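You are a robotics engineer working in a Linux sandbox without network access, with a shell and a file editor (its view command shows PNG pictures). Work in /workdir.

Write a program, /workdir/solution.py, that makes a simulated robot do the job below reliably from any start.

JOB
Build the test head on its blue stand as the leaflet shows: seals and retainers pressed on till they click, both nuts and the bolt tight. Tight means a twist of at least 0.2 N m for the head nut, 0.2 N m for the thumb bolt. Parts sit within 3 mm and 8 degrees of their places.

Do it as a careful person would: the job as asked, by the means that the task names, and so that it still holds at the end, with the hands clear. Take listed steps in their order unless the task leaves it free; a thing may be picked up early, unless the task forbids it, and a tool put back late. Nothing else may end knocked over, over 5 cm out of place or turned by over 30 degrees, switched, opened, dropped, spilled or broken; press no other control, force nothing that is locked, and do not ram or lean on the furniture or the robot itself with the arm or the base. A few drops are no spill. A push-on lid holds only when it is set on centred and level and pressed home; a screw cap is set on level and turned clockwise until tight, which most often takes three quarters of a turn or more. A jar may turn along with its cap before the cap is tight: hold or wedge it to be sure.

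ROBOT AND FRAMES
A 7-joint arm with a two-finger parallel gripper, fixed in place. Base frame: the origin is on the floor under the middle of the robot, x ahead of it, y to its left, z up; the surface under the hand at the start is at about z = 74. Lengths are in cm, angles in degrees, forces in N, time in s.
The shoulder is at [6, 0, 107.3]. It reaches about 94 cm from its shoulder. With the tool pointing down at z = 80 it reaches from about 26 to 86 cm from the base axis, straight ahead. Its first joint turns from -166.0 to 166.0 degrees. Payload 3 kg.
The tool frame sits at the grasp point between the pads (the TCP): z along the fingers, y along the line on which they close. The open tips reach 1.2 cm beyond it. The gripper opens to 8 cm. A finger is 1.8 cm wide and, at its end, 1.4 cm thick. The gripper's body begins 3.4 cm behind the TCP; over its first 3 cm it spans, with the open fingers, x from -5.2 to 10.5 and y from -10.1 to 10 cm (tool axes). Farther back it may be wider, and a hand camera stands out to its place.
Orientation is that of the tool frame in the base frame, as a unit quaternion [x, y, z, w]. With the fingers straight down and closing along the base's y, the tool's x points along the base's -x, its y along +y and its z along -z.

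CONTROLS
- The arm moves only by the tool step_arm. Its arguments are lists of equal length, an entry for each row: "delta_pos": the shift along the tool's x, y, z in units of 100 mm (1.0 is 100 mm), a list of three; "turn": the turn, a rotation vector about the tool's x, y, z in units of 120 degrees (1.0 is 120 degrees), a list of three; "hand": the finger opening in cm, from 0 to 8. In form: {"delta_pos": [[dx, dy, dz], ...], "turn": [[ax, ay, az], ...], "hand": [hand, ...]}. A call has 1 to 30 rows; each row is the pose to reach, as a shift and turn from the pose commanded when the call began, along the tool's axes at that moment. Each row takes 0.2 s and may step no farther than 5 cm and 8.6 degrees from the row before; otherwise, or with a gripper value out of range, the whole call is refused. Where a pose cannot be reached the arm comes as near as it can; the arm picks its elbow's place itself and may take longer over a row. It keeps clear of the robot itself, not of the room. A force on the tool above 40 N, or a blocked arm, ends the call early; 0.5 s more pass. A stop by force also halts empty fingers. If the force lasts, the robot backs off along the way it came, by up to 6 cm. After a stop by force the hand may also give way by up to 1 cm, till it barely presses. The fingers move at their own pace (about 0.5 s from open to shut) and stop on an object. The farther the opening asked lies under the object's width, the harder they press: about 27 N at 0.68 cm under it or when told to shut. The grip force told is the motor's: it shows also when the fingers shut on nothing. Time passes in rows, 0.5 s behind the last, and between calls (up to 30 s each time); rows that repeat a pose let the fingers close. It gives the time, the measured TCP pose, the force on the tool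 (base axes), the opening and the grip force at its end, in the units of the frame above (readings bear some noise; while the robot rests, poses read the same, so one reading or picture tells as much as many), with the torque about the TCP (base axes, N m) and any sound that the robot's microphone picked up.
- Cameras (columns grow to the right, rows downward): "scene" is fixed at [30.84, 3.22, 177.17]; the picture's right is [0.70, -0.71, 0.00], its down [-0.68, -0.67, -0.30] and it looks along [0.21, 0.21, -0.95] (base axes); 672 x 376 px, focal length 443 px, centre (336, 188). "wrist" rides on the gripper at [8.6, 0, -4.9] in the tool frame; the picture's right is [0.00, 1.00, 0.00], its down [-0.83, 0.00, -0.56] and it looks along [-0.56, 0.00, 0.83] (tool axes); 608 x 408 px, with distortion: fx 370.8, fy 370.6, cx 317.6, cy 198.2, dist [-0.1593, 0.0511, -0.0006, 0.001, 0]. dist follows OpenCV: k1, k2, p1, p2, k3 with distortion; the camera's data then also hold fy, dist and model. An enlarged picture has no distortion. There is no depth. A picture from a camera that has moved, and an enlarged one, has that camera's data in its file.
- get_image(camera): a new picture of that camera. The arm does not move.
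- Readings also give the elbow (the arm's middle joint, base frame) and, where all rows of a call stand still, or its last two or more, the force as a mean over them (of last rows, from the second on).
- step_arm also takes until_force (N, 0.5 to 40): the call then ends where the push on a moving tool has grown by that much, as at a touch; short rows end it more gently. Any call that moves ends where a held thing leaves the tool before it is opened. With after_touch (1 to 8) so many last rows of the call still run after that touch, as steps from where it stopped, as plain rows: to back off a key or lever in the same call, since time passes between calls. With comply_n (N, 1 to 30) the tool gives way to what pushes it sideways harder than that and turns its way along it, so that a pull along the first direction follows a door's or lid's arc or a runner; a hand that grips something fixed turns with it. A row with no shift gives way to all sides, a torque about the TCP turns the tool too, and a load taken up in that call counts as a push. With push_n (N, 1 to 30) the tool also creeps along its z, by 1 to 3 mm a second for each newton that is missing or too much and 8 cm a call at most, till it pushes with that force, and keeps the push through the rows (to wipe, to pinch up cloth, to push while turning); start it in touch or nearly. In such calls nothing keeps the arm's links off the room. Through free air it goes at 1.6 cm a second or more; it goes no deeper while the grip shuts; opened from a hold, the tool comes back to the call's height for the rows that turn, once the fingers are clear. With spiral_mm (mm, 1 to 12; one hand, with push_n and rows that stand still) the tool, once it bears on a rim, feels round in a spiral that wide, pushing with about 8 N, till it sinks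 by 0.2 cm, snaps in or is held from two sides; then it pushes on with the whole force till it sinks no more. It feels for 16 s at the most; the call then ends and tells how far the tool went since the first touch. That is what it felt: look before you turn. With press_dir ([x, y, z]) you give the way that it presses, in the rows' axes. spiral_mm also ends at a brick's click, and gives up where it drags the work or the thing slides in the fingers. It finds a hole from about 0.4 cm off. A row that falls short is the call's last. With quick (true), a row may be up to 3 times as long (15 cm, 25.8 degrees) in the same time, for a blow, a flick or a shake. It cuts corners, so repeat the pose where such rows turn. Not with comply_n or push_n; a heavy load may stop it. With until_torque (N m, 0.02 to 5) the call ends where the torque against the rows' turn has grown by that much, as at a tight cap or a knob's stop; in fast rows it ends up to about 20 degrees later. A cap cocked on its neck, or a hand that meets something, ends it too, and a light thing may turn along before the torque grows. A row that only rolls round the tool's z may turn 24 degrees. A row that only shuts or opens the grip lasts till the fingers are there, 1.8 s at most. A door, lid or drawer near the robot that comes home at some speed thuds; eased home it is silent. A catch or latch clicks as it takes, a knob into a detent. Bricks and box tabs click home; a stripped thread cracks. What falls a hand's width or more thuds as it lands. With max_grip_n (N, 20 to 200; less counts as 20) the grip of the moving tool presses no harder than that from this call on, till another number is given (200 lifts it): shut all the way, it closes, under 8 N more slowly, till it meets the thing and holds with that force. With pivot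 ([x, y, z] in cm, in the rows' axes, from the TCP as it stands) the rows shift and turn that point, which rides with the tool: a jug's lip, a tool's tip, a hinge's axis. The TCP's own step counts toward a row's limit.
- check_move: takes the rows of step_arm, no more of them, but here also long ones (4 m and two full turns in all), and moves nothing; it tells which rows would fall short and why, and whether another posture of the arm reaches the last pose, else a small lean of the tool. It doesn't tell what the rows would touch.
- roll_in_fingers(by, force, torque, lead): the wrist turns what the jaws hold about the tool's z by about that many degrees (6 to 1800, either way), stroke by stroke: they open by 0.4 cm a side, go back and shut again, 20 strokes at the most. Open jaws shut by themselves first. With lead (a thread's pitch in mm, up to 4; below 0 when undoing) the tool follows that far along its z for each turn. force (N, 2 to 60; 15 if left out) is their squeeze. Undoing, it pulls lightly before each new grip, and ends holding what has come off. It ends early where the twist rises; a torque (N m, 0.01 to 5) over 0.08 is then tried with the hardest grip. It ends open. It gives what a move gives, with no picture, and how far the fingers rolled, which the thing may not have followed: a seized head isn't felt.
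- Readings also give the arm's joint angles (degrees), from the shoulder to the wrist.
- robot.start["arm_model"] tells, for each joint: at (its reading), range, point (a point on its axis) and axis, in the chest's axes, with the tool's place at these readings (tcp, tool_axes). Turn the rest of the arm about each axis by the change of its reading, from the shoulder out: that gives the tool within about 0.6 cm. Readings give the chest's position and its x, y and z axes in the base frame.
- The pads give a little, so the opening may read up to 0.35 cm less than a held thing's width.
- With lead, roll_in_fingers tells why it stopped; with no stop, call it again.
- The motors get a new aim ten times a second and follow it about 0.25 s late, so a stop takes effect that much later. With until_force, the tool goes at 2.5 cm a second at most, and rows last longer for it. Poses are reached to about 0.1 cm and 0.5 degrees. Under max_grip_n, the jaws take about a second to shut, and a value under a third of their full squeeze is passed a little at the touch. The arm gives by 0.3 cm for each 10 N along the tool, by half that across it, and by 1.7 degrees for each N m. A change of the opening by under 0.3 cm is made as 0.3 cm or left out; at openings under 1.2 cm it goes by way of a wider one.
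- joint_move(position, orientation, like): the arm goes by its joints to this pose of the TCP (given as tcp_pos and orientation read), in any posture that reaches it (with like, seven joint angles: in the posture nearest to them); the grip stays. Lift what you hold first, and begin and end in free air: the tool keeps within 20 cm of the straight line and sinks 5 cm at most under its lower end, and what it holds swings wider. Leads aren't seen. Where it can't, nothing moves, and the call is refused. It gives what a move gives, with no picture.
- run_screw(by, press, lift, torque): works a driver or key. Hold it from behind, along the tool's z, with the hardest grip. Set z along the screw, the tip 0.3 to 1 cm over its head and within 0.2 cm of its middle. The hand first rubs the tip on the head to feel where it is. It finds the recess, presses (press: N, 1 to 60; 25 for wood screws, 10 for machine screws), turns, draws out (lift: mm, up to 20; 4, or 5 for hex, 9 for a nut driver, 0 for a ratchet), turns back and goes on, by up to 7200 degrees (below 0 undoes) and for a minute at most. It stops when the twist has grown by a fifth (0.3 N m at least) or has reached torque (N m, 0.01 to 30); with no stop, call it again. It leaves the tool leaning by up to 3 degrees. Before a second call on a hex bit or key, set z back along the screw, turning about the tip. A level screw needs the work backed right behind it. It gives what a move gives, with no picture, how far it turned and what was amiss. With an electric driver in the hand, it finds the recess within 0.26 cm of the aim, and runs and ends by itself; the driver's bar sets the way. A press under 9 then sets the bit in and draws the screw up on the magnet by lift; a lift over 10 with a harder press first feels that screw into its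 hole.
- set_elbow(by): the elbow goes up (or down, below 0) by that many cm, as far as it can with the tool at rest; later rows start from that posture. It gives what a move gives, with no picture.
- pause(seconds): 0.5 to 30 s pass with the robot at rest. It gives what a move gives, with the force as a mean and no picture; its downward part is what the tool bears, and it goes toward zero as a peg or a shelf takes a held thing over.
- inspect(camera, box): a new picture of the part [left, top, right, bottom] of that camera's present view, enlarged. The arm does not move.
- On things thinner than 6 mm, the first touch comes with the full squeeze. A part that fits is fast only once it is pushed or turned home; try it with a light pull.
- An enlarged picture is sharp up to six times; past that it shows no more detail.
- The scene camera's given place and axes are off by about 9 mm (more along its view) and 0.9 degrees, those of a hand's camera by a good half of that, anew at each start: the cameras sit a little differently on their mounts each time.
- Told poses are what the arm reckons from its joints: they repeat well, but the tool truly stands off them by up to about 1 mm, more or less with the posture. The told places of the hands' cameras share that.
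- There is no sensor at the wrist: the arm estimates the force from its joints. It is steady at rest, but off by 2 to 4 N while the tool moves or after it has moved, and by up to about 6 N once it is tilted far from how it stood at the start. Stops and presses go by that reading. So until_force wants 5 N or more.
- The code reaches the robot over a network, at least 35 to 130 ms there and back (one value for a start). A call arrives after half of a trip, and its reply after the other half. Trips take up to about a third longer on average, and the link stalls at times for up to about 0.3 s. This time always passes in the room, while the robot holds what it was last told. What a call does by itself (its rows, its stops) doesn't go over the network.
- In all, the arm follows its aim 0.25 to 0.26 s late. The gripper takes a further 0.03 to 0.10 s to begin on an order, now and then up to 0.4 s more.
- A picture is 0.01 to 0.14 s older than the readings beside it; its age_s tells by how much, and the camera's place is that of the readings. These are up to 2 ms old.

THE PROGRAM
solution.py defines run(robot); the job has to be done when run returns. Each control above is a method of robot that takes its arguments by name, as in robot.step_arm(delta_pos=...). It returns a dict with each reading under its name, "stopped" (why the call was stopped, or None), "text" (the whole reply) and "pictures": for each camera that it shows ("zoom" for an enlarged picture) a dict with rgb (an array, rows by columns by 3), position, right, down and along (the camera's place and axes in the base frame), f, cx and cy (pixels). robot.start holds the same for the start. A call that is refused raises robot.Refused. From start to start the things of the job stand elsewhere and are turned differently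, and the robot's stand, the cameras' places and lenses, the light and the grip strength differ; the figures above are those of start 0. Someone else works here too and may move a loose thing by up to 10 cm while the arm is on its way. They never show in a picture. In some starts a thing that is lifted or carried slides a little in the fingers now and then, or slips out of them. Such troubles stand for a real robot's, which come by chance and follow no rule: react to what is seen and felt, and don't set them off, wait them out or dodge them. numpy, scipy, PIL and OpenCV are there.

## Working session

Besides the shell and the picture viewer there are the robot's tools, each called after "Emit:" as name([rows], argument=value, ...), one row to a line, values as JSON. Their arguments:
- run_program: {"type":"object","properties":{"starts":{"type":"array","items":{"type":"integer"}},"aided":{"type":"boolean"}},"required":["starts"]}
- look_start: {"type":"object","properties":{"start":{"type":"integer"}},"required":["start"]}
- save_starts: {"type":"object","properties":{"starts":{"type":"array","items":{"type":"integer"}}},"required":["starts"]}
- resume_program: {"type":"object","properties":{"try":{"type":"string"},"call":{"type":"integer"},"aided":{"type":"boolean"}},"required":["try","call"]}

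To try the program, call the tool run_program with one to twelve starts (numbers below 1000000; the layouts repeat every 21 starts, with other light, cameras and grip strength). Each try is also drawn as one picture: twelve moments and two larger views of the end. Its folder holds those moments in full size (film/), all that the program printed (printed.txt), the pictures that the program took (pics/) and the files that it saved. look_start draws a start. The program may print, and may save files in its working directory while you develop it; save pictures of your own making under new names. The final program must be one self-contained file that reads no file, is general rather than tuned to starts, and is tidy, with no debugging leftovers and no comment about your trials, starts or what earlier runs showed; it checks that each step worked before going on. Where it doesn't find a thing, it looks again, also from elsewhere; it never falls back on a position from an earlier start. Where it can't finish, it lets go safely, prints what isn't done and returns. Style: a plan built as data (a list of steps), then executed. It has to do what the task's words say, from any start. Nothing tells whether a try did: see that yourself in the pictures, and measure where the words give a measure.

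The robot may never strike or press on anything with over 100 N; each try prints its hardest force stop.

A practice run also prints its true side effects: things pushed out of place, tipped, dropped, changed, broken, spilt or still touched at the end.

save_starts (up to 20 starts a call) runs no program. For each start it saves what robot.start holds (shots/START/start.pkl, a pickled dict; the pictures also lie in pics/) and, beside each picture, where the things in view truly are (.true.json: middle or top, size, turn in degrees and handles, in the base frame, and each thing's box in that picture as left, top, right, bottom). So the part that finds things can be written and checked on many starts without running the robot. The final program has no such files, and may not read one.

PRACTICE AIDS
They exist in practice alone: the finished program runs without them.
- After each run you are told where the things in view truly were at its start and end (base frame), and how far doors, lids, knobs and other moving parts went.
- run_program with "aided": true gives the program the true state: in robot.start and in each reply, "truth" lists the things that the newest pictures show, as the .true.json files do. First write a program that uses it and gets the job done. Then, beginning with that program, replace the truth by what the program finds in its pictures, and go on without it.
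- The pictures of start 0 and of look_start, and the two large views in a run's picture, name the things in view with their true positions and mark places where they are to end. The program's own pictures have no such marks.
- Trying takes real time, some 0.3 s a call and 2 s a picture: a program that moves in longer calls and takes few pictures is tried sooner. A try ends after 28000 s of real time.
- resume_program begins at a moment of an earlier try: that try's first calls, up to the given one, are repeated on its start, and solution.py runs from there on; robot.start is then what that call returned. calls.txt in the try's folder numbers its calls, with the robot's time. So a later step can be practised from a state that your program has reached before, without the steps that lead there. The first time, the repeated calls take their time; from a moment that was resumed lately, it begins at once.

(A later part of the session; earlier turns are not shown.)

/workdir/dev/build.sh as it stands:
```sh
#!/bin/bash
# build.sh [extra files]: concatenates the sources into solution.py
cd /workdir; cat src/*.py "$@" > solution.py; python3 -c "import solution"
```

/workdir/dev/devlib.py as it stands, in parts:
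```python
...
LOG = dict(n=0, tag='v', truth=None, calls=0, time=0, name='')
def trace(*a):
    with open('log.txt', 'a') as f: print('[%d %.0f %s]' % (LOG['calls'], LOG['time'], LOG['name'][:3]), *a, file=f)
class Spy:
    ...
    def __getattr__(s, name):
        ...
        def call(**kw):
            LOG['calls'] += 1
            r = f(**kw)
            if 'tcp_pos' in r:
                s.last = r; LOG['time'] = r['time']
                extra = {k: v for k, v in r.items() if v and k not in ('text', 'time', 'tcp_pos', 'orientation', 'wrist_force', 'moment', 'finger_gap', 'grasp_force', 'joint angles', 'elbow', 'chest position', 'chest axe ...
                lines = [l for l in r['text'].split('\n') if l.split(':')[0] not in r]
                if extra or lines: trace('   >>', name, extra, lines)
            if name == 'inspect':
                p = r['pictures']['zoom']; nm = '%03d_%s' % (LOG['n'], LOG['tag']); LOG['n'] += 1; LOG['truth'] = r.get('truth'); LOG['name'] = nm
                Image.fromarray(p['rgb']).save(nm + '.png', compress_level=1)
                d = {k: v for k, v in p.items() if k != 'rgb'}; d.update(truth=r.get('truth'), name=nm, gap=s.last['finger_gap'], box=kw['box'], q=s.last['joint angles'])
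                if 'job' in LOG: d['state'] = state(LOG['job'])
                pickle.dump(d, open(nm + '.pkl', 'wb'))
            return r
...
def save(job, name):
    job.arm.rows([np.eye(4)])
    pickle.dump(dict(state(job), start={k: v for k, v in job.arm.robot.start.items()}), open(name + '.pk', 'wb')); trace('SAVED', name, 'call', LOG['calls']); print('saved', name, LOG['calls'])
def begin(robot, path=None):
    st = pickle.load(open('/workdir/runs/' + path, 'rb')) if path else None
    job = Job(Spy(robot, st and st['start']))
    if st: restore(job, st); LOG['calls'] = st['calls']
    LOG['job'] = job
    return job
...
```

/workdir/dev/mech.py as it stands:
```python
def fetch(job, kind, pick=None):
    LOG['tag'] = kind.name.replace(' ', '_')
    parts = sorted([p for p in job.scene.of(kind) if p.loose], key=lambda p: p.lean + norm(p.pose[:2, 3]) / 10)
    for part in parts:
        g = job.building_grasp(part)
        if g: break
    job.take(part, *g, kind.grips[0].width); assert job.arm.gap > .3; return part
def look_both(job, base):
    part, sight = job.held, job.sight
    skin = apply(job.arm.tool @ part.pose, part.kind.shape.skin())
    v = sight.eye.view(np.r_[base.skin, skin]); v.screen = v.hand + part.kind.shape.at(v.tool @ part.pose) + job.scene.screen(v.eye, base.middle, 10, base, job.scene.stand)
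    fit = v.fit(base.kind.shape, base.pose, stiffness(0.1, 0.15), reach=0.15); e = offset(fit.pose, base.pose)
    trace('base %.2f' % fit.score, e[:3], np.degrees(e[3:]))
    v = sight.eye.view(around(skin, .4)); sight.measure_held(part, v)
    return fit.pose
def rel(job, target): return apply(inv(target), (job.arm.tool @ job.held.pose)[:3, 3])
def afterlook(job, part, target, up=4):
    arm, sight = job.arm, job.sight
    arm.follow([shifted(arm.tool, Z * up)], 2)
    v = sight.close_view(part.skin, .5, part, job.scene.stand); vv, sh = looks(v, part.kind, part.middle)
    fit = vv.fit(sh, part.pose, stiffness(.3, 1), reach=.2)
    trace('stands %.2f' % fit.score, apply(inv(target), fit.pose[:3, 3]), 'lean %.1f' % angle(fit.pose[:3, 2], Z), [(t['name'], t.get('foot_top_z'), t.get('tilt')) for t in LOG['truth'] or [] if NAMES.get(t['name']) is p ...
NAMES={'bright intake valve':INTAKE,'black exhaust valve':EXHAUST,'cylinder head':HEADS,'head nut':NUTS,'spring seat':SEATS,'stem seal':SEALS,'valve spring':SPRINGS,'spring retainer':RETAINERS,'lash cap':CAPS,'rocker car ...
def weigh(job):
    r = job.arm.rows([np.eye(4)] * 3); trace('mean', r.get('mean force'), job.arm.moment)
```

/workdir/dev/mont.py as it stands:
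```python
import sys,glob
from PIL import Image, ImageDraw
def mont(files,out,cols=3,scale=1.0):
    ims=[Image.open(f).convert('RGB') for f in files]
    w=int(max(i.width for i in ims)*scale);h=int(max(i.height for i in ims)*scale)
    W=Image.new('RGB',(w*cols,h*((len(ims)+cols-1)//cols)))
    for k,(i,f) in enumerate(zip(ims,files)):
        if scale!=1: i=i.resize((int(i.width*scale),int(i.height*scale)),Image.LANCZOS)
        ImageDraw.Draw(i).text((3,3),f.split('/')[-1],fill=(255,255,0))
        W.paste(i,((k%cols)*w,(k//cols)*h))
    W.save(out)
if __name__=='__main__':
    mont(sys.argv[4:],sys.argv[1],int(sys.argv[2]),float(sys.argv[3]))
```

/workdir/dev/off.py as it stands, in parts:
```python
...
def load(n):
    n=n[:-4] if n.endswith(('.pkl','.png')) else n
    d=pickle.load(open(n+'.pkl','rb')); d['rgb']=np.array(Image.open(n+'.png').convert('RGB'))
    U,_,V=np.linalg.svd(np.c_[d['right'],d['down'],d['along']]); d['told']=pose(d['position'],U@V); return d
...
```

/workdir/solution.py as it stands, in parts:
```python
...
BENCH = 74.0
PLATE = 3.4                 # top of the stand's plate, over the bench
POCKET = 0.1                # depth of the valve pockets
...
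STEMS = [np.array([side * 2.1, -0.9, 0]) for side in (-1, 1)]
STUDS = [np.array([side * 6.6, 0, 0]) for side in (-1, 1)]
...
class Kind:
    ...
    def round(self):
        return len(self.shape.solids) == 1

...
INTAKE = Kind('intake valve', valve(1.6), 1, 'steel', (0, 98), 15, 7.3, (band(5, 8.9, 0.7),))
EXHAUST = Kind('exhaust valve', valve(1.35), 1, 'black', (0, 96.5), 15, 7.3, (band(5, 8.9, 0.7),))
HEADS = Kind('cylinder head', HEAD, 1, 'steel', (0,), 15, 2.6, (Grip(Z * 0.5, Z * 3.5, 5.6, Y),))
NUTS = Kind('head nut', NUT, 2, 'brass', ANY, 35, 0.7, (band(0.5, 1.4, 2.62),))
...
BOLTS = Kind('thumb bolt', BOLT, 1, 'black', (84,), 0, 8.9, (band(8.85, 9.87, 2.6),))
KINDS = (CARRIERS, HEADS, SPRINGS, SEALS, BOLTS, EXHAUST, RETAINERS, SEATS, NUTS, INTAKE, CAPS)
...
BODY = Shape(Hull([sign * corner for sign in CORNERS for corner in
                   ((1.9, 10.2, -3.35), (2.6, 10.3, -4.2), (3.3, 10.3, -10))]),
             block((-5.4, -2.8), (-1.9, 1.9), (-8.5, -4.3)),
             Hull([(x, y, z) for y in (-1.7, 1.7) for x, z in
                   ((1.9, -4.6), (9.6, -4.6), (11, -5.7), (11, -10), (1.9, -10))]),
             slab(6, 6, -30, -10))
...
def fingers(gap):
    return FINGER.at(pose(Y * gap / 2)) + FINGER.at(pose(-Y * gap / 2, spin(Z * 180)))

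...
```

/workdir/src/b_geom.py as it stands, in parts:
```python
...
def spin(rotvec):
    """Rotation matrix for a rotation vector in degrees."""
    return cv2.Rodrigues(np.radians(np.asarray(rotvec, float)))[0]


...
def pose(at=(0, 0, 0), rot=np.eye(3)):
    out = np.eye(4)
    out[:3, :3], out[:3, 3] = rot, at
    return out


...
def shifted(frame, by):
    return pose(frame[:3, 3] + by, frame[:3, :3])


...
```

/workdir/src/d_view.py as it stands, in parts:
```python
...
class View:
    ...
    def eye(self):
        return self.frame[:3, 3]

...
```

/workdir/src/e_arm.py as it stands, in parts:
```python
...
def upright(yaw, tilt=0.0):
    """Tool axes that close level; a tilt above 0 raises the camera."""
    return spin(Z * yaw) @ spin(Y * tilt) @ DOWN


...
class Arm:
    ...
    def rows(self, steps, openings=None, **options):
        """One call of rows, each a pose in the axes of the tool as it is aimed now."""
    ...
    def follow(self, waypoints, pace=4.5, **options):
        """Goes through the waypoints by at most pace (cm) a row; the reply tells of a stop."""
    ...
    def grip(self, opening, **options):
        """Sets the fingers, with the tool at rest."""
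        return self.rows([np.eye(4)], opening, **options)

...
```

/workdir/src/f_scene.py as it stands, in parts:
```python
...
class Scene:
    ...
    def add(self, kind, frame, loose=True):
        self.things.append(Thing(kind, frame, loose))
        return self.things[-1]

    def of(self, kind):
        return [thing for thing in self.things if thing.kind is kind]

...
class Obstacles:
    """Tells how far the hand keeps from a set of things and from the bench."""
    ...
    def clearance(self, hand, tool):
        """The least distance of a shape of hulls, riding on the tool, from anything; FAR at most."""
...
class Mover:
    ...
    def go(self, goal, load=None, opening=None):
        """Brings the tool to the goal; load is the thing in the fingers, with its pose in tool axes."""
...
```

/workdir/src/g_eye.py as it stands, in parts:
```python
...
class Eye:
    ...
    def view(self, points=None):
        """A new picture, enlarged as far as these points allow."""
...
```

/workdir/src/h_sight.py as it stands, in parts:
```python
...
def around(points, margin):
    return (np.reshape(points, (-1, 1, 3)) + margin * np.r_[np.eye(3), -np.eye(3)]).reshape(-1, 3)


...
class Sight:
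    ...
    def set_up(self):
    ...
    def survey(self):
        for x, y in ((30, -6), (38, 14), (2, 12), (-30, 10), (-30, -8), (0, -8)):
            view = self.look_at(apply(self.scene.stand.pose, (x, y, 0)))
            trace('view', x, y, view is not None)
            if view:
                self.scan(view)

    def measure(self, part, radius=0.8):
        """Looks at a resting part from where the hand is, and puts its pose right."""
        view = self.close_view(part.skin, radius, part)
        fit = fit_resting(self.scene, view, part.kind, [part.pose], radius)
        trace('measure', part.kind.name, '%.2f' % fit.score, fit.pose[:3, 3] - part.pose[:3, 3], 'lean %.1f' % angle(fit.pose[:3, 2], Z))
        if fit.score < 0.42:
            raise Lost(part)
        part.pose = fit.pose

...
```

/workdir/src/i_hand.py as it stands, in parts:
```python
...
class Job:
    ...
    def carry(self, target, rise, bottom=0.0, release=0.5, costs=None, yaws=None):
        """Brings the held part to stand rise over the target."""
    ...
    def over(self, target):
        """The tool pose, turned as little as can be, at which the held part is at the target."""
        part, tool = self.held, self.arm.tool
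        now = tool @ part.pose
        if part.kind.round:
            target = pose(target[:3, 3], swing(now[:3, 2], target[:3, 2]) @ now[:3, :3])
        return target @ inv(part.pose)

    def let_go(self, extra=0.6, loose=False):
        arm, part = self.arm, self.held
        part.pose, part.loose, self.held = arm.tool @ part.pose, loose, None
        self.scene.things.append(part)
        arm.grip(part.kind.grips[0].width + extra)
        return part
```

View /tmp/m.png

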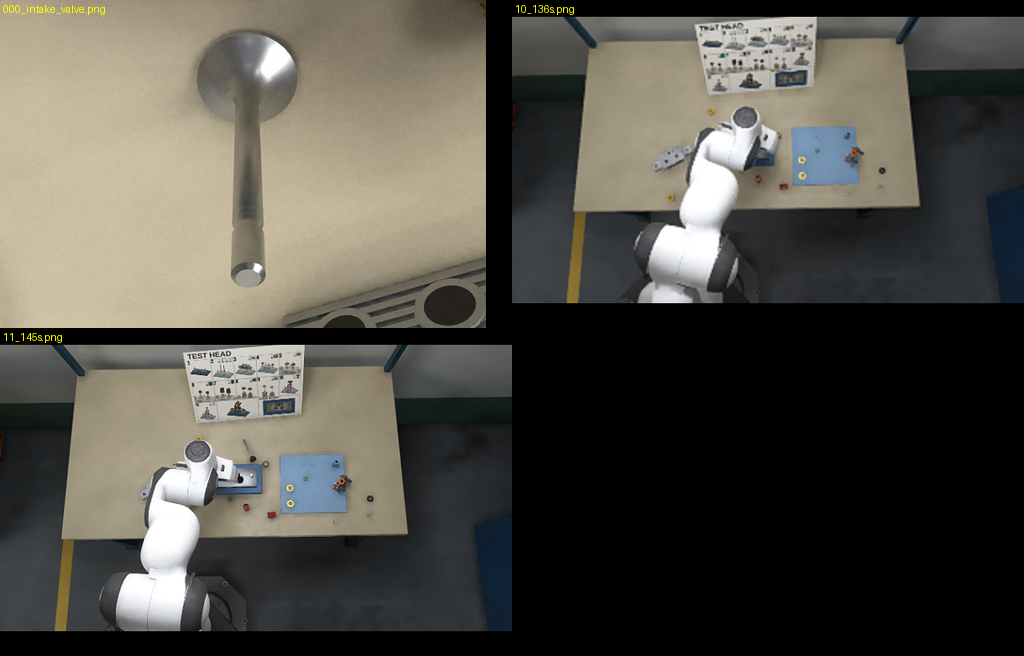

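```bash
cd /workdir; python3 - <<'E'
import json,glob,numpy as np
for s in range(20):
    th={}
    for f in glob.glob(f'shots/{s}/pics/*.true.json'):
        d=json.load(open(f)); d=d if isinstance(d,list) else d.get('things',d)
        for t in d:
            if 'centre' in t: th[(t['name'],tuple(np.round(t['centre'],0)))]=t
    r=sorted([(round(float(np.hypot(*t['centre'][:2]))),t['name'].split()[-1],t.get('tilt',0)) for t in th.values() if t['name'] not in('leaflet','kitting board')],reverse=True)
    print(s,len(r),r[:3],[x for x in r if x[2] and x[2]>10 and x[1]!='bolt'])
E
```

```text
0 16 [(89, 'retainer', 0), (85, 'cap', 0), (83, 'spring', 0)] [(81, 'retainer', 53), (57, 'seal', 180)]
1 16 [(90, 'retainer', 0), (84, 'valve', 0), (84, 'spring', 0)] []
2 16 [(87, 'retainer', 0), (83, 'cap', 0), (81, 'carrier', 0)] [(55, 'spring', 90)]
3 16 [(85, 'carrier', 0), (78, 'spring', 90), (78, 'cap', 0)] [(78, 'spring', 90)]
4 16 [(92, 'spring', 0), (83, 'cap', 90), (82, 'carrier', 0)] [(83, 'cap', 90)]
5 16 [(94, 'cap', 0), (88, 'valve', 0), (84, 'spring', 0)] []
6 16 [(91, 'retainer', 0), (87, 'spring', 0), (82, 'carrier', 0)] []
7 16 [(87, 'head', 0), (82, 'retainer', 0), (80, 'spring', 0)] []
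8 16 [(85, 'carrier', 0), (77, 'spring', 0), (76, 'retainer', 0)] []
9 16 [(78, 'nut', 0), (74, 'retainer', 0), (70, 'carrier', 0)] []
10 16 [(89, 'spring', 0), (82, 'carrier', 0), (79, 'seal', 90)] [(79, 'seal', 90)]
11 16 [(82, 'spring', 0), (78, 'nut', 0), (76, 'carrier', 0)] []
12 16 [(86, 'head', 0), (84, 'carrier', 0), (82, 'seal', 180)] [(82, 'seal', 180)]
13 16 [(84, 'spring', 0), (81, 'carrier', 0), (77, 'nut', 0)] [(68, 'seal', 180)]
14 16 [(87, 'valve', 0), (84, 'carrier', 0), (76, 'retainer', 0)] []
15 16 [(81, 'retainer', 53), (77, 'spring', 0), (76, 'retainer', 0)] [(81, 'retainer', 53), (76, 'cap', 180)]
16 16 [(89, 'spring', 0), (86, 'seal', 0), (83, 'nut', 0)] [(82, 'carrier', 70), (60, 'retainer', 48)]
17 16 [(92, 'cap', 0), (88, 'cap', 0), (80, 'valve', 0)] []
18 16 [(83, 'head', 0), (82, 'seal', 0), (78, 'carrier', 0)] []
19 16 [(93, 'seal', 0), (91, 'retainer', 0), (87, 'carrier', 0)] [(62, 'spring', 90)]
```

```bash
cd /workdir; cat >> dev/mech.py <<'E'
def patch(job, start):
    """upright parts that the survey missed, from the saved truth"""
    import glob
    ts = [t for f in glob.glob(f'/workdir/shots/{start}/pics/*.true.json') for t in (lambda d: d if isinstance(d, list) else d['things'])(json.load(open(f)))] + LOG.get('all', [])
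    for t in ts:
        k = NAMES.get(t['name'])
        if k and 'centre' in t and k.round and k is not BOLTS and not any(norm(p.middle - t['centre']) < 1.5 for p in job.scene.things):
            job.scene.add(k, pose((*t['centre'][:2], t['foot_top_z'][0]))); print('patched', k.name)
E
sed -i "s/LOG\['truth'\] = r.get('truth');/LOG['truth'] = r.get('truth'); LOG.setdefault('all', []).extend(r.get('truth') or []);/" dev/devlib.py
cat > dev/x5.py <<'E'
def run(robot):
    job = begin(robot); arm, scene, sight = job.arm, job.scene, job.sight
    LOG['tag'] = 'setup'; sight.set_up(); LOG['tag'] = 'survey'; sight.survey()
    print({k.name: len(scene.of(k)) for k in KINDS if len(scene.of(k)) != k.count}); patch(job, 9); save(job, 'surveyed')
    for kind, at in zip((INTAKE, EXHAUST), STEMS):
        fetch(job, kind)
        local = pose(at + Z * (PLATE - POCKET))
        job.carry(scene.stand.pose @ local, 1.5)
        target = look_both(job, scene.stand) @ local
        arm.follow([job.over(shifted(target, Z * .8))], 1)
        arm.follow([job.over(shifted(target, -Z * .3))], .15, until_force=6)
        trace('down', rel(job, target), arm.force)
        afterlook(job, job.let_go(), target)
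    save(job, 'valves')
    HEADS.tips = 2.8
    fetch(job, HEADS); weigh(job)
    local = pose(Z * PLATE)
    job.carry(scene.stand.pose @ local, 10.2, 3)
    target = look_both(job, scene.stand) @ local
    arm.follow([job.over(shifted(target, Z * 9.3))], 1); sight.eye.view(); weigh(job)
    save(job, 'headover')
    arm.follow([job.over(shifted(target, Z * 5))], .2, until_force=7); trace('down', rel(job, target), arm.force); sight.eye.view()
    arm.follow([job.over(shifted(target, Z * 0))], .2, until_force=7); trace('down', rel(job, target), arm.force); sight.eye.view()
    part = job.let_go(); part.pose = target; afterlook(job, part, target)
    save(job, 'head')
E
dev/build.sh dev/devlib.py dev/mech.py dev/x5.py
```

```text
(no output)
```

Emit:
run_program(starts=[9], aided=true)

```text
start 9: the program ran to its end; ended at 164 s after 132 calls; force stops 0; side effects: none; picture: runs/015_start9/film.png
truly, at the start (base frame, cm): bright intake valve middle [17.5, 41.1, 78.5], turned 57.0 degrees; black exhaust valve middle [12.7, 58.9, 78.5], turned -165.0 degrees; cylinder head middle [31.6, 58.0, 76.4], turned -53.0 degrees; spring seat middle [35.0, 26.9, 75.8], turned -45.0 degrees; valve spring middle [43.0, 9.3, 75.6], turned -149.0 degrees; lash cap middle [43.2, 54.2, 74.5], turned 164.0 degrees; spring seat middle [39.2, 31.1, 75.8], turned -45.0 degrees; valve spring middle [54.8, 1.4, 75.6], turned -2.0 degrees; lash cap middle [59.6, 11.5, 74.5], turned 98.0 degrees; rocker carrier middle [67.9, 18.1, 77.7], turned -139.0 degrees; stem seal middle [57.1, 23.8, 75.3], turned -57.0 degrees; spring retainer middle [15.5, 34.7, 74.5], turned 94.0 degrees; head nut middle [22.8, 74.4, 74.7], turned -160.0 degrees; stem seal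 middle [23.0, 29.1, 74.5], turned -139.0 degrees; spring retainer middle [67.1, 30.8, 74.5], turned -4.0 degrees; head nut middle [6.8, 60.6, 74.7], turned -34.0 degrees
truly, at the end (base frame, cm): bright intake valve middle [24.8, 48.9, 81.8], turned 51.0 degrees; black exhaust valve middle [27.7, 45.9, 81.8], turned 180.0 degrees; cylinder head middle [26.9, 48.1, 80.0], turned -45.0 degrees; spring seat middle [35.0, 26.9, 75.8], turned -45.0 degrees; valve spring middle [43.0, 9.3, 75.6], turned -149.0 degrees; spring seat middle [39.2, 31.1, 75.8], turned -45.0 degrees; valve spring middle [54.8, 1.4, 75.6], turned -2.0 degrees; lash cap middle [59.6, 11.5, 74.5], turned 98.0 degrees; spring retainer middle [15.5, 34.7, 74.5], turned 94.0 degrees; head nut middle [22.8, 74.4, 74.7], turned -160.0 degrees; stem seal middle [23.0, 29.1, 74.5], turned -139.0 degrees; head nut middle [6.8, 60.6, 74.7], turned -34.0 degrees; thumb bolt middle [45.5, 22.7, 75.7], turned -96.0 degrees; kitting board middle [47.0, 26.2, 76.9], turned -45.0 degrees; leaflet middle [45.7, 74.8, 87.3], turned -50.0 degrees
{'exhaust valve': 0, 'intake valve': 0}
patched intake valve
patched exhaust valve
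saved surveyed 81
saved valves 110
saved headover 124
saved head 132
```

```bash
cd /workdir; R=$(ls -d runs/* | tail -1); sed -n '/SAVED surveyed/,$p' $R/log.txt | cut -c1-220 | grep -v "mean force': [^,]*,[^,]*,[^,]*} \[\]"
```

```text
[81 98 063] SAVED surveyed call 81
[83 100 064] measure intake valve 0.46 [ 0.16 -0.07  0.  ] lean 0.2
[85 103 064] at grasp [ 0.05 -0.06 -0.  ] [0.6 0.5 1.6]
[86 104 064] gripped 0.62 42.8 [0.6 0.5 1.5]
[87 106 064] lifted 0.62 [ 0.2  0.6 -1.4]
[87 106 064] carry yaw 20.2252828437758 free 2.50
[89 108 065] base 0.73 [-0.    0.02  0.1 ] [ 0.   -0.    0.01]
[90 108 066] held intake valve 0.66 [-0.05 -0.04  0.04] [-0.29  0.02  0.  ]
[92 111 066] down [-0.05 -0.   -0.15] [-0.5  1.1  3.3]
[95 114 067] stands 0.70 [ 0.05 -0.01 -0.11] lean 0.1 [('bright intake valve', [77.3, 86.3], 0)]
[97 117 068] measure exhaust valve 0.44 [ 0.16 -0.   -0.  ] lean 0.1
[99 120 068] at grasp [ 0.04 -0.07 -0.01] [0.9 0.4 0.4]
[100 121 068] gripped 0.59 43.1 [0.9 0.3 0.4]
[101 122 068] lifted 0.59 [ 1.   1.8 -1. ]
[101 122 068] carry yaw 19.690758160444943 free 1.17
[103 126 069] base 0.75 [-0.03  0.02  0.06] [0.03 0.01 0.04]
[104 126 070] held exhaust valve 0.80 [-0.05 -0.07  0.05] [-0.12  0.13  0.  ]
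[106 129 070]    >> step_arm {'stopped': "stopped in row 8: the force on the tool changed by as much as was asked; the commanded pose now lies on the row's line, as far along as the tool got", 'stopped in row 8': "the fo
[106 129 070] down [-0.04 -0.05 -0.13] [0.3 1.3 1.2]
[109 132 071] stands 0.75 [ 0.04  0.   -0.16] lean 0.2 [('black exhaust valve', [77.3, 86.3], 0)]
[110 133 071] SAVED valves call 110
[112 137 072] measure cylinder head 0.43 [ 0.22 -0.01 -0.02] lean 0.7
[114 140 072] at grasp [-0.02  0.05 -0.04] [1.2 0.2 0.8]
[115 141 072] gripped 5.58 41.6 [1.4 0.5 0.7]
[116 142 072] lifted 5.61 [ 0.4  0.5 -6. ]
[117 144 072] mean [0.27, 0.38, -5.95] [0.04 0.2  0.09]
[117 144 072] carry yaw 89.99786103232492 free 1.42
[119 146 073] base 0.73 [0.02 0.02 0.01] [ 0.01 -0.03 -0.02]
[120 146 074] held cylinder head 0.68 [-0.3  -0.04  0.01] [ 0.24 -0.74 -0.14]
[123 149 075] mean [0.51, 0.13, -4.5] [0.01 0.25 0.05]
[124 150 075] SAVED headover call 124
[125 155 075] down [-0.07  0.04  4.98] [-0.9  1.1 -2.5]
[127 160 076]    >> step_arm {'stopped': "stopped in row 22: the force on the tool changed by as much as was asked; the commanded pose now lies on the row's line, as far along as the tool got", 'stopped in row 22': "the 
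[127 160 076] down [ 0.01 -0.04  1.19] [-0.4  0.7 -2.9]
[131 162 078] stands 0.67 [0.12 0.03 0.15] lean 0.6 [('cylinder head', [77.6, 82.3], 0)]
[132 164 078] SAVED head call 132
```

```bash
cd /workdir; python3 dev/mont.py /tmp/m.png 3 0.85 runs/015_start9/07[2-8]*.png runs/015_start9/064*.png runs/015_start9/067*.png
```

```text
(no output)
```

View /tmp/m.png

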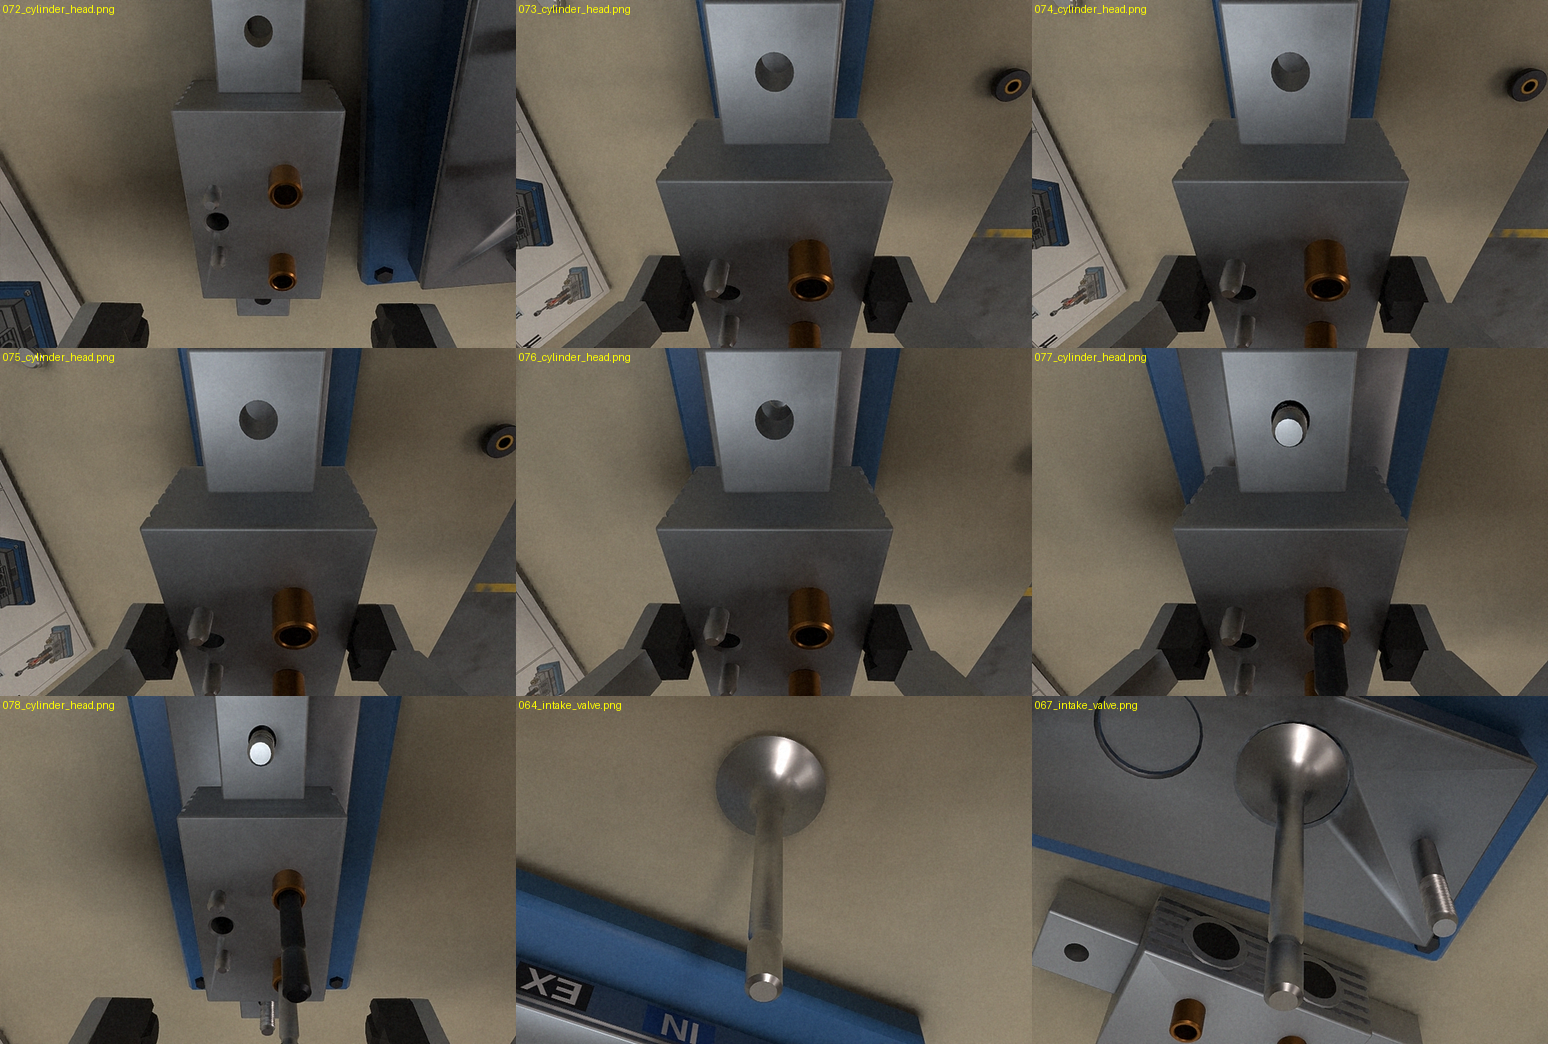

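```bash
cd /workdir; cat > dev/x6.py <<'E'
def turn_rows(a, n): return [pose(rot=spin(Z * a * (k + 1) / n)) for k in range(n)]
def run(robot):
    job = begin(robot, '015_start9/head.pk'); arm, scene, sight = job.arm, job.scene, job.sight
    head = scene.of(HEADS)[0]; head.pose = scene.stand.pose @ pose(Z * 3.55)
    fetch(job, NUTS)
    local = pose(STUDS[1] + Z * 2.06)
    ob = Obstacles(scene); hand = BODY + fingers(3.1)
    for h in (0, .5, 1.5):
        trace(h, [(y, round(ob.clearance(hand, head.pose @ local @ pose(Z * (h + 1.9), upright(y))), 2)) for y in (-60, -45, -30, -20, -10, 0, 10, 20, 30, 45, 60, 120, 135, 150, 160, 170, 180, 190, 200, 210, 225, 240)])
    tool = head.pose @ local @ pose(Z * (2.6 + 1.9), upright(0))
    job.mover.go(tool, job.held)
    target = look_both(job, head) @ local
    arm.follow([job.over(shifted(target, Z * 2.0))], 1)
    save(job, 'nutover')
    arm.follow([job.over(shifted(target, -Z * .1))], .1, until_force=6); trace('down', rel(job, target), arm.force, arm.moment); sight.eye.view()
    for k in range(12):
        r = arm.rows(turn_rows(18, 2), push_n=4, until_torque=.5); trace('turn', rel(job, target), arm.force, arm.moment, arm.gap, r['stopped'])
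        if r['stopped']: break
        arm.rows([np.eye(4)] * 2 + turn_rows(-36, 2), 3.1)
        arm.grip(1.6)
        r = arm.rows(turn_rows(18, 2), push_n=4, until_torque=.5); trace('turn', rel(job, target), arm.force, arm.moment, arm.gap, r['stopped'])
        if r['stopped']: break
        if k % 3 == 2: sight.eye.view(around((arm.tool @ job.held.pose)[:3, 3], 3)); trace([t.get('foot_top_z') for t in LOG['truth'] if 'nut' in t['name']], [t for t in LOG['truth'] if 'head' in t['name'] and 'nut' not in t['name']])
    save(job, 'nutturned')
E
dev/build.sh dev/devlib.py dev/mech.py dev/x6.py
cat > dev/lg.sh <<'E'
#!/bin/bash
cd /workdir; R=$(ls -d runs/* | tail -1); sed -n "/${1:-.}/,\$p" $R/log.txt | grep -v ">> step_arm {'mean force': [^,]*,[^,]*,[^,]*} \[\]" | sed -E "s/the commanded pose[^'\"]*//g; s/, 'stopped in row[^}]*//; s/np.float64\(([^)]*)\)/\1/g" | cut -c1-${2:-240}
E
chmod +x dev/lg.sh
```

```text
(no output)
```

Emit:
resume_program(try="015_start9", call=132, aided=true)

```text
start 9: the program crashed; ended at 167 s after 2 calls; force stops 0; side effects: none; picture: runs/016_start9/film.png
truly, at the start (base frame, cm): bright intake valve middle [17.5, 41.1, 78.5], turned 57.0 degrees; black exhaust valve middle [12.7, 58.9, 78.5], turned -165.0 degrees; cylinder head middle [31.6, 58.0, 76.4], turned -53.0 degrees; spring seat middle [35.0, 26.9, 75.8], turned -45.0 degrees; valve spring middle [43.0, 9.3, 75.6], turned -149.0 degrees; lash cap middle [43.2, 54.2, 74.5], turned 164.0 degrees; spring seat middle [39.2, 31.1, 75.8], turned -45.0 degrees; valve spring middle [54.8, 1.4, 75.6], turned -2.0 degrees; lash cap middle [59.6, 11.5, 74.5], turned 98.0 degrees; rocker carrier middle [67.9, 18.1, 77.7], turned -139.0 degrees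; stem seal middle [57.1, 23.8, 75.3], turned -57.0 degrees; spring retainer middle [15.5, 34.7, 74.5], turned 94.0 degrees; head nut middle [22.8, 74.4, 74.7], turned -160.0 degrees; stem seal middle [23.0, 29.1, 74.5], turned -139.0 degrees; spring retainer middle [67.1, 30.8, 74.5], turned -4.0 degrees; head nut middle [6.8, 60.6, 74.7], turned -34.0 degrees
truly, at the end (base frame, cm): bright intake valve middle [24.8, 48.9, 81.8], turned 51.0 degrees; cylinder head middle [26.9, 48.1, 80.0], turned -45.0 degrees; spring seat middle [35.0, 26.9, 75.8], turned -45.0 degrees; valve spring middle [43.0, 9.3, 75.6], turned -149.0 degrees; lash cap middle [43.2, 54.2, 74.5], turned 164.0 degrees; spring retainer middle [15.5, 34.7, 74.5], turned 94.0 degrees; head nut middle [22.8, 74.4, 74.7], turned -160.0 degrees; stem seal middle [23.0, 29.1, 74.5], turned -139.0 degrees; head nut middle [6.8, 60.6, 74.7], turned -34.0 degrees; thumb bolt middle [45.5, 22.7, 75.7], turned -96.0 degrees; leaflet middle [45.7, 74.8, 87.3], turned -50.0 degrees
Traceback (most recent call last):
  File "solution.py", line 1407, in run
    fetch(job, NUTS)
    ~~~~~^^^^^^^^^^^
  File "solution.py", line 1376, in fetch
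    job.take(part, *g, kind.grips[0].width); assert job.arm.gap > .3; return part
    ~~~~~~~~^^^^^^^^^^^^^^^^^^^^^^^^^^^^^^^
  File "solution.py", line 1280, in take
    self.sight.measure(part)
    ~~~~~~~~~~~~~~~~~~^^^^^^
  File "solution.py", line 1219, in measure
    raise Lost(part)
<run_path>.Lost: the head nut is not where it was
```

```bash
cd /workdir; dev/lg.sh . 400
```

```text
[134 166 000] measure head nut 0.37 [ 0.02  0.05 -0.03] lean 0.2
```

```bash
cd /workdir; sed -i 's/if fit.score < 0.42:/if fit.score < 0.2:/' src/h_sight.py; dev/build.sh dev/devlib.py dev/mech.py dev/x6.py
```

```text
(no output)
```

Emit:
resume_program(try="015_start9", call=132, aided=true)

```text
start 9: the program ran to its end; ended at 225 s after 48 calls; force stops 1, the hardest at 44 N; side effects: th nut1 is still touched; picture: runs/017_start9/film.png
truly, at the start (base frame, cm): bright intake valve middle [17.5, 41.1, 78.5], turned 57.0 degrees; black exhaust valve middle [12.7, 58.9, 78.5], turned -165.0 degrees; cylinder head middle [31.6, 58.0, 76.4], turned -53.0 degrees; spring seat middle [35.0, 26.9, 75.8], turned -45.0 degrees; valve spring middle [43.0, 9.3, 75.6], turned -149.0 degrees; lash cap middle [43.2, 54.2, 74.5], turned 164.0 degrees; spring seat middle [39.2, 31.1, 75.8], turned -45.0 degrees; valve spring middle [54.8, 1.4, 75.6], turned -2.0 degrees; lash cap middle [59.6, 11.5, 74.5], turned 98.0 degrees; rocker carrier middle [67.9, 18.1, 77.7], turned -139.0 degrees; stem seal middle [57.1, 23.8, 75.3], turned -57.0 degrees; spring retainer middle [15.5, 34.7, 74.5], turned 94.0 degrees; head nut middle [22.8, 74.4, 74.7], turned -160.0 degrees; stem seal middle [23.0, 29.1, 74.5], turned -139.0 degrees; spring retainer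 middle [67.1, 30.8, 74.5], turned -4.0 degrees; head nut middle [6.8, 60.6, 74.7], turned -34.0 degrees
truly, at the end (base frame, cm): black exhaust valve middle [27.8, 46.0, 81.8], turned 179.0 degrees; cylinder head middle [27.0, 48.1, 80.0], turned -45.0 degrees; spring seat middle [35.0, 26.9, 75.8], turned -45.0 degrees; valve spring middle [43.0, 9.3, 75.6], turned -149.0 degrees; lash cap middle [43.2, 54.2, 74.5], turned 164.0 degrees; spring seat middle [39.2, 31.1, 75.8], turned -45.0 degrees; valve spring middle [54.8, 1.4, 75.6], turned -2.0 degrees; lash cap middle [59.6, 11.5, 74.5], turned 98.0 degrees; spring retainer middle [15.5, 34.7, 74.5], turned 94.0 degrees; head nut middle [22.8, 74.4, 74.7], turned -160.0 degrees; stem seal middle [23.0, 29.1, 74.5], turned -139.0 degrees; head nut middle [31.5, 43.4, 81.0], turned -89.0 degrees; thumb bolt middle [45.5, 22.7, 75.7], turned -96.0 degrees; kitting board middle [47.0, 26.2, 76.9], turned -45.0 degrees; leaflet middle [45.7, 74.8, 87.3], turned -50.0 degrees
saved nutover 143
saved nutturned 180
```

```bash
cd /workdir; dev/lg.sh . 400
```

```text
[134 166 000] measure head nut 0.38 [ 0.02  0.05 -0.03] lean 0.2
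[136 169 000] at grasp [-0.02 -0.04 -0.02] [1.1 0.  0.9]
[137 170 000] gripped 2.51 38.8 [ 1.1 -0.1  1. ]
[138 172 000] lifted 2.51 [ 1.1 -0.1 -1.1]
[138 172 000] 0 [(-60, -1.34), (-45, -0.41), (-30, -0.16), (-20, 0.2), (-10, -0.09), (0, -0.18), (10, -0.18), (20, -0.09), (30, -0.09), (45, -0.44), (60, -0.72), (120, -1.34), (135, -0.41), (150, -0.16), (160, 0.14), (170, -0.39), (180, -0.39), (190, -0.39), (200, -0.39), (210, -0.39), (225, -0.44), (240, -0.72)]
[138 172 000] 0.5 [(-60, -0.84), (-45, -0.21), (-30, -0.14), (-20, 0.21), (-10, 0.41), (0, 0.32), (10, 0.32), (20, 0.16), (30, -0.14), (45, -0.34), (60, -0.34), (120, -0.84), (135, -0.21), (150, -0.14), (160, 0.18), (170, 0.11), (180, 0.11), (190, 0.11), (200, 0.11), (210, -0.14), (225, -0.34), (240, -0.34)]
[138 172 000] 1.5 [(-60, 0.16), (-45, 0.43), (-30, 0.66), (-20, 0.66), (-10, 0.66), (0, 1.12), (10, 0.66), (20, 0.66), (30, 0.66), (45, 0.66), (60, 0.66), (120, 0.16), (135, 0.43), (150, 0.66), (160, 0.66), (170, 0.66), (180, 1.11), (190, 0.66), (200, 0.66), (210, 0.66), (225, 0.66), (240, 0.66)]
[140 177 001] base 0.64 [-0.03 -0.01 -0.  ] [ 0.07  0.04 -0.03]
[141 177 002] held head nut 0.78 [-0.09 -0.03 -0.02] [ 0.68  0.09 -0.01]
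[143 180 002] SAVED nutover call 143
[144 183 002]    >> step_arm {'stopped': "stopped in row 15: the force on the tool changed by as much as was asked; 's line, as far along as the tool got"} []
[144 183 002] down [-0.07 -0.04  0.78] [0.2 0.  0.8] [0.1  0.19 0.12]
[146 184 003] turn [-0.07 -0.05  0.76] [ 0.4 -0.5  4.7] [-0.1   0.21  0.09] 2.51 None
[149 188 003] turn [-0.11 -0.04  0.49] [-2.7 -1.7  5.4] [-0.01  0.22  0.  ] 2.51 None
[150 190 003] turn [-0.12 -0.04  0.48] [-0.5 -1.   4.4] [-0.18  0.04  0.05] 2.51 None
[153 194 003] turn [-0.08 -0.02  0.34] [-0.8 -0.5  4.1] [ 0.01 -0.07  0.12] 2.51 None
[154 195 003] turn [-0.09 -0.04  0.33] [-0.4 -2.   5.1] [-0.05  0.14  0.15] 2.51 None
[157 199 003] turn [-0.06 -0.03  0.15] [-0.1 -0.8  3.3] [0.06 0.13 0.05] 2.51 None
[158 199 004] [[74.0, 75.5], [80.3, 81.8]] [{'name': 'cylinder head', 'centre': [26.9, 48.1, 80.0], 'size': [16.2, 5.6, 4.8], 'yaw': -45.0, 'tilt': 0, 'foot_top_z': [77.6, 82.3]}]
[159 200 004] turn [-0.07 -0.05  0.13] [-1.1 -1.   3.8] [0.05 0.05 0.17] 2.51 None
[162 204 004] turn [-0.04 -0.04 -0.02] [-0.4 -2.   5. ] [0.13 0.1  0.08] 2.51 None
[163 205 004] turn [-0.05 -0.05 -0.03] [-0.6 -1.6  5.9] [-0.03  0.26  0.14] 2.51 None
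[166 209 004] turn [-0.06 -0.06 -0.19] [-0.1 -2.1  4.2] [0.13 0.26 0.14] 2.51 None
[167 210 004] turn [-0.07 -0.06 -0.19] [ 1.2 -2.1  4.4] [ 0.06  0.23 -0.02] 2.51 None
[170 214 004] turn [-0.09 -0.05 -0.45] [ 0.5 -2.1  4.1] [-0.07  0.13  0.21] 2.6 None
[171 214 005] [[74.0, 75.5], [80.3, 81.8]] [{'name': 'cylinder head', 'centre': [26.9, 48.1, 80.0], 'size': [16.2, 5.6, 4.8], 'yaw': -45.0, 'tilt': 0, 'foot_top_z': [77.6, 82.3]}]
[172 215 005] turn [-0.12 -0.03 -0.48] [-0.3 -2.8  4.7] [0.08 0.16 0.07] 2.6 None
[174 218 005]    >> step_arm {'stopped': 'stopped in row 1: the force on the tool passed its limit at 44 N (the readings are from after the stop); ', 'mean force': [0.17, 1.9, -2.23], 'stops so far': '1, the hardest at 44 N'} []
[175 219 005]    >> step_arm {'stops so far': '1, the hardest at 44 N'} []
[175 219 005] turn [-0.04 -0.04 -0.61] [ 3.9 -4.2  5. ] [0.16 0.32 0.19] 2.6 None
[176 220 005]    >> step_arm {'stops so far': '1, the hardest at 44 N'} []
[176 220 005] turn [-0.05 -0.06 -0.62] [ 1.1 -2.4  2.5] [0.28 0.27 0.11] 2.6 None
[177 222 005]    >> step_arm {'stops so far': '1, the hardest at 44 N'} []
[178 223 005]    >> step_arm {'mean force': [0.37, -0.25, 3.3], 'stops so far': '1, the hardest at 44 N'} []
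[179 224 005]    >> step_arm {'stopped': 'stopped in row 2: the torque grew by the amount asked; ', 'stops so far': '1, the hardest at 44 N'} []
[179 224 005] turn [-0.04 -0.03 -0.6 ] [0.6 1.3 1.9] [0.   0.15 0.12] 2.6 stopped in row 2: the torque grew by the amount asked; 
[180 225 005]    >> step_arm {'mean force': [0.38, 1.01, 1.46], 'stops so far': '1, the hardest at 44 N'} []
[180 225 005] SAVED nutturned call 180
```

```bash
cd /workdir; python3 dev/mont.py /tmp/m.png 3 0.85 runs/017_start9/00[0-5]*.png
```

```text
(no output)
```

View /tmp/m.png

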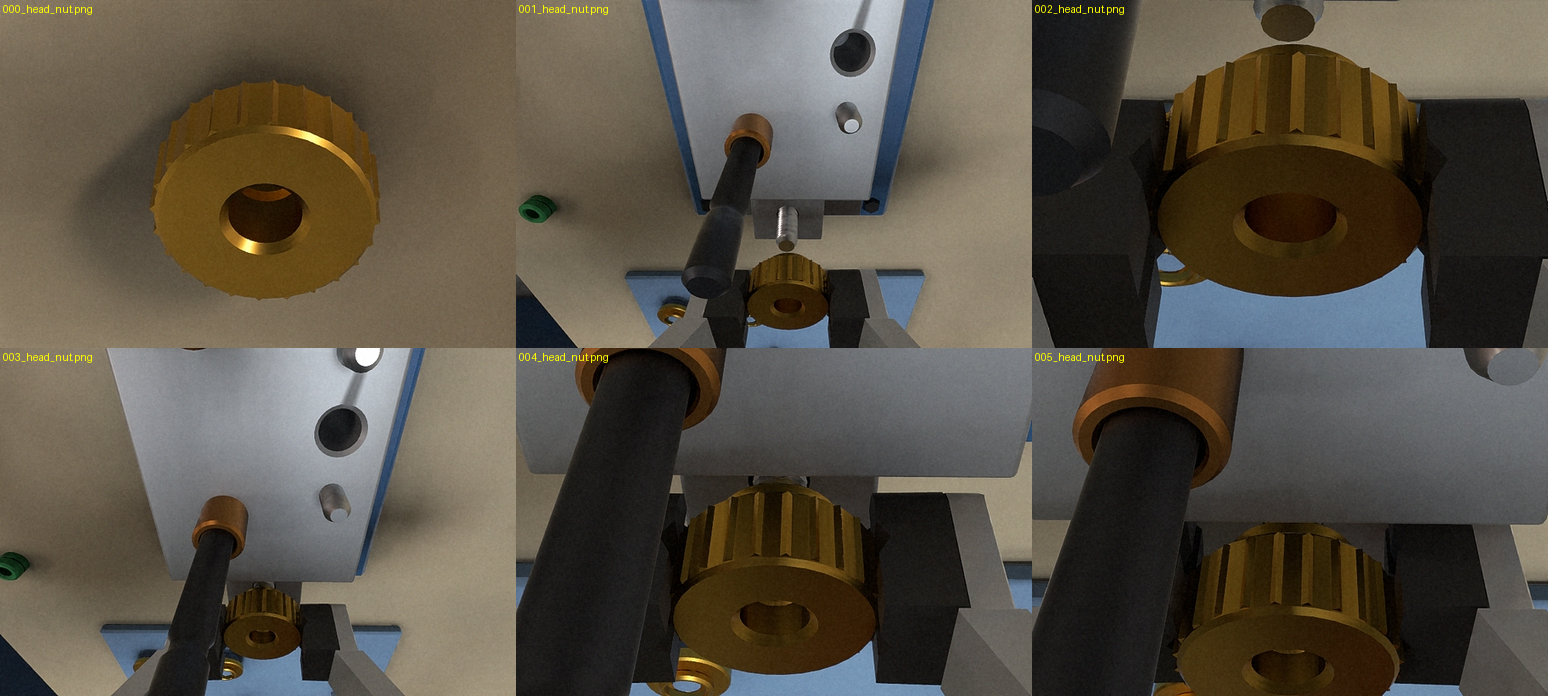

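View /workdir/runs/017_start9/film.png

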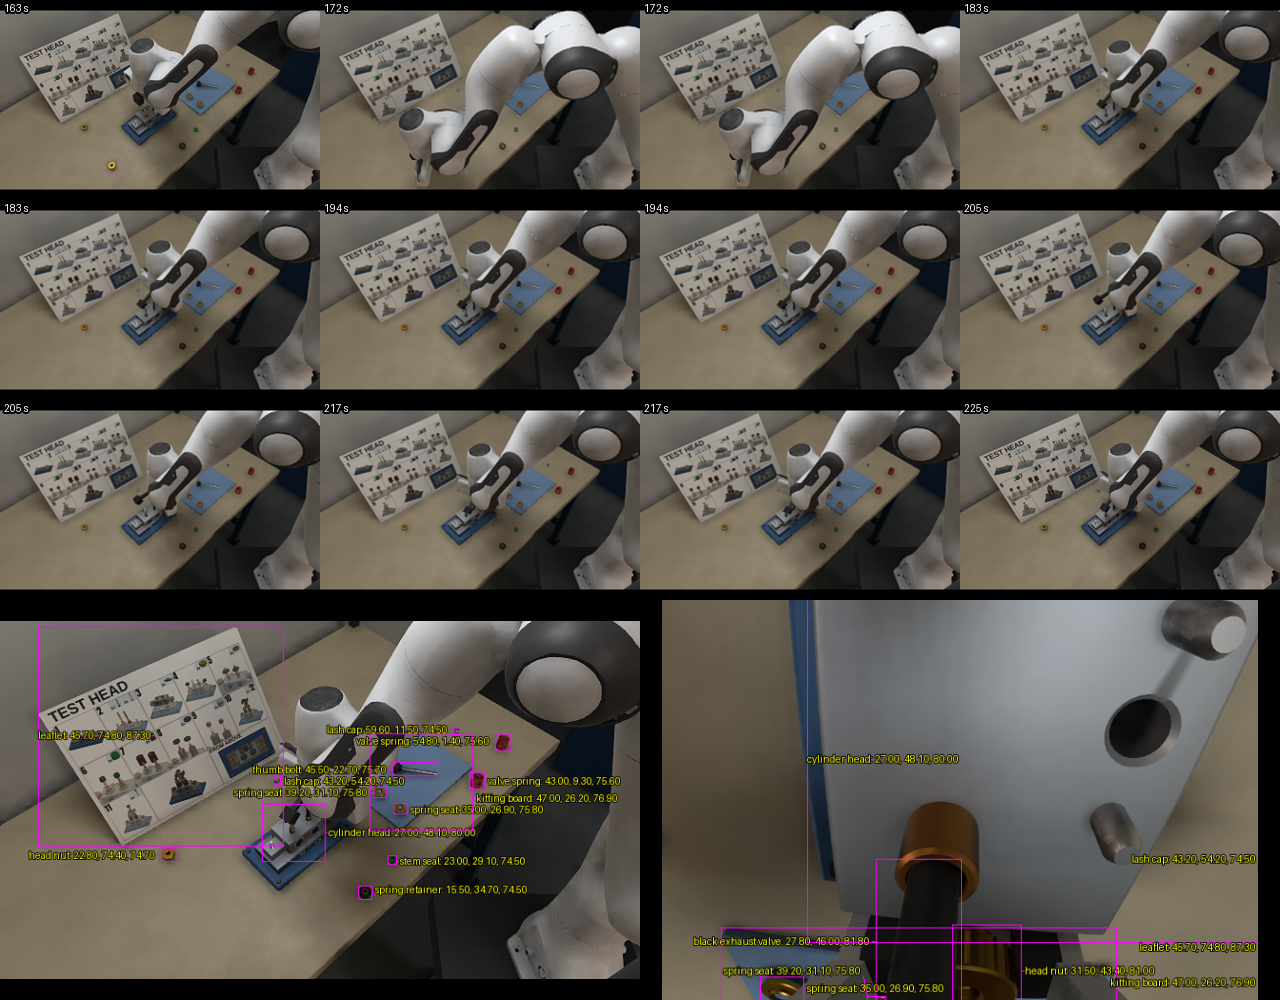

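```bash
cd /workdir; cat > dev/x7.py <<'E'
def run(robot):
    job = begin(robot, '015_start9/head.pk'); arm, scene, sight = job.arm, job.scene, job.sight
    S = scene.stand.pose; top = 12.3
    arm.opening = 1
    def at(dx, dy, h, yaw): 
        R = upright(yaw); return S @ pose(STEMS[0] + Z * (top + h) - R @ (dx, dy, 0), R)
    for yaw, pts in ((-90, [(2.6, 0), (3.3, 0), (4.2, 0), (6, 0), (7.5, 0), (8.6, 0), (9.6, 0), (10.4, 0), (11.2, 0), (8.6, -1.6), (8.6, -2.4), (5, -1.6), (5, -2.4)]), (90, [(-2.6, 0), (-3.4, 0), (-4.2, 0), (-5.1, 0), (-5.8, 0), (-4.2, 1.6), (-4.2, 2.4)])):
        arm.follow([shifted(arm.tool, Z * 8)]); arm.follow([at(*pts[0], 4, yaw)])
        for dx, dy in pts:
            if abs(dx) < 3.5: dy = -6 if yaw < 0 else 6; dy = -dy
            arm.follow([at(dx, dy, -2.5, yaw)])
            low = -7.2 if abs(dx) > 4 else -6.5
            r = arm.follow([at(dx, dy, low, yaw)], .2, until_force=5)
            trace('probe', dx, dy, 'z %.2f' % (arm.tool[2, 3] - BENCH - top), bool(r['stopped']), arm.force)
            arm.follow([at(dx, dy, -2.5, yaw)])
E
python3 - <<'E'
import sys; sys.path.insert(0,'/workdir/dev'); exec(open('/workdir/dev/off.py').read())
for yaw,dx,dy in ((-90,5,0),(90,-4,0),(-90,8.6,-2),(-90,2.6,6),(90,-2.6,-6)):
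    R=upright(yaw); print(STEMS[0]-R@(dx,dy,0), R[:,0], R[:,1], 'other stem in tool', R.T@(STEMS[1]-(STEMS[0]-R@(dx,dy,0))))
E
```

```text
[-2.1 -5.9  0. ] [-0.  1.  0.] [1. 0. 0.] other stem in tool [5.  4.2 0. ]
[-2.1 -4.9  0. ] [-0. -1.  0.] [-1.  0.  0.] other stem in tool [-4.  -4.2  0. ]
[-0.1 -9.5  0. ] [-0.  1.  0.] [1. 0. 0.] other stem in tool [8.6 2.2 0. ]
[-8.1 -3.5  0. ] [-0.  1.  0.] [1. 0. 0.] other stem in tool [ 2.6 10.2  0. ]
[-8.1 -3.5  0. ] [-0. -1.  0.] [-1.  0.  0.] other stem in tool [ -2.6 -10.2   0. ]
```

```bash
cd /workdir; sed -i 's/(8.6, -1.6), (8.6, -2.4), (5, -1.6), (5, -2.4)/(8.6, 1.6), (8.6, 2.4), (5, 1.6), (5, 2.4)/; s/(-4.2, 1.6), (-4.2, 2.4)/(-4.2, -1.6), (-4.2, -2.4)/; s/arm.follow(\[at(\*pts\[0\], 4, yaw)\])/job.mover.go(at(pts[0][0], 6 if yaw < 0 else -6, 4, yaw))/' dev/x7.py; dev/build.sh dev/devlib.py dev/mech.py dev/x7.py
```

```text
(no output)
```

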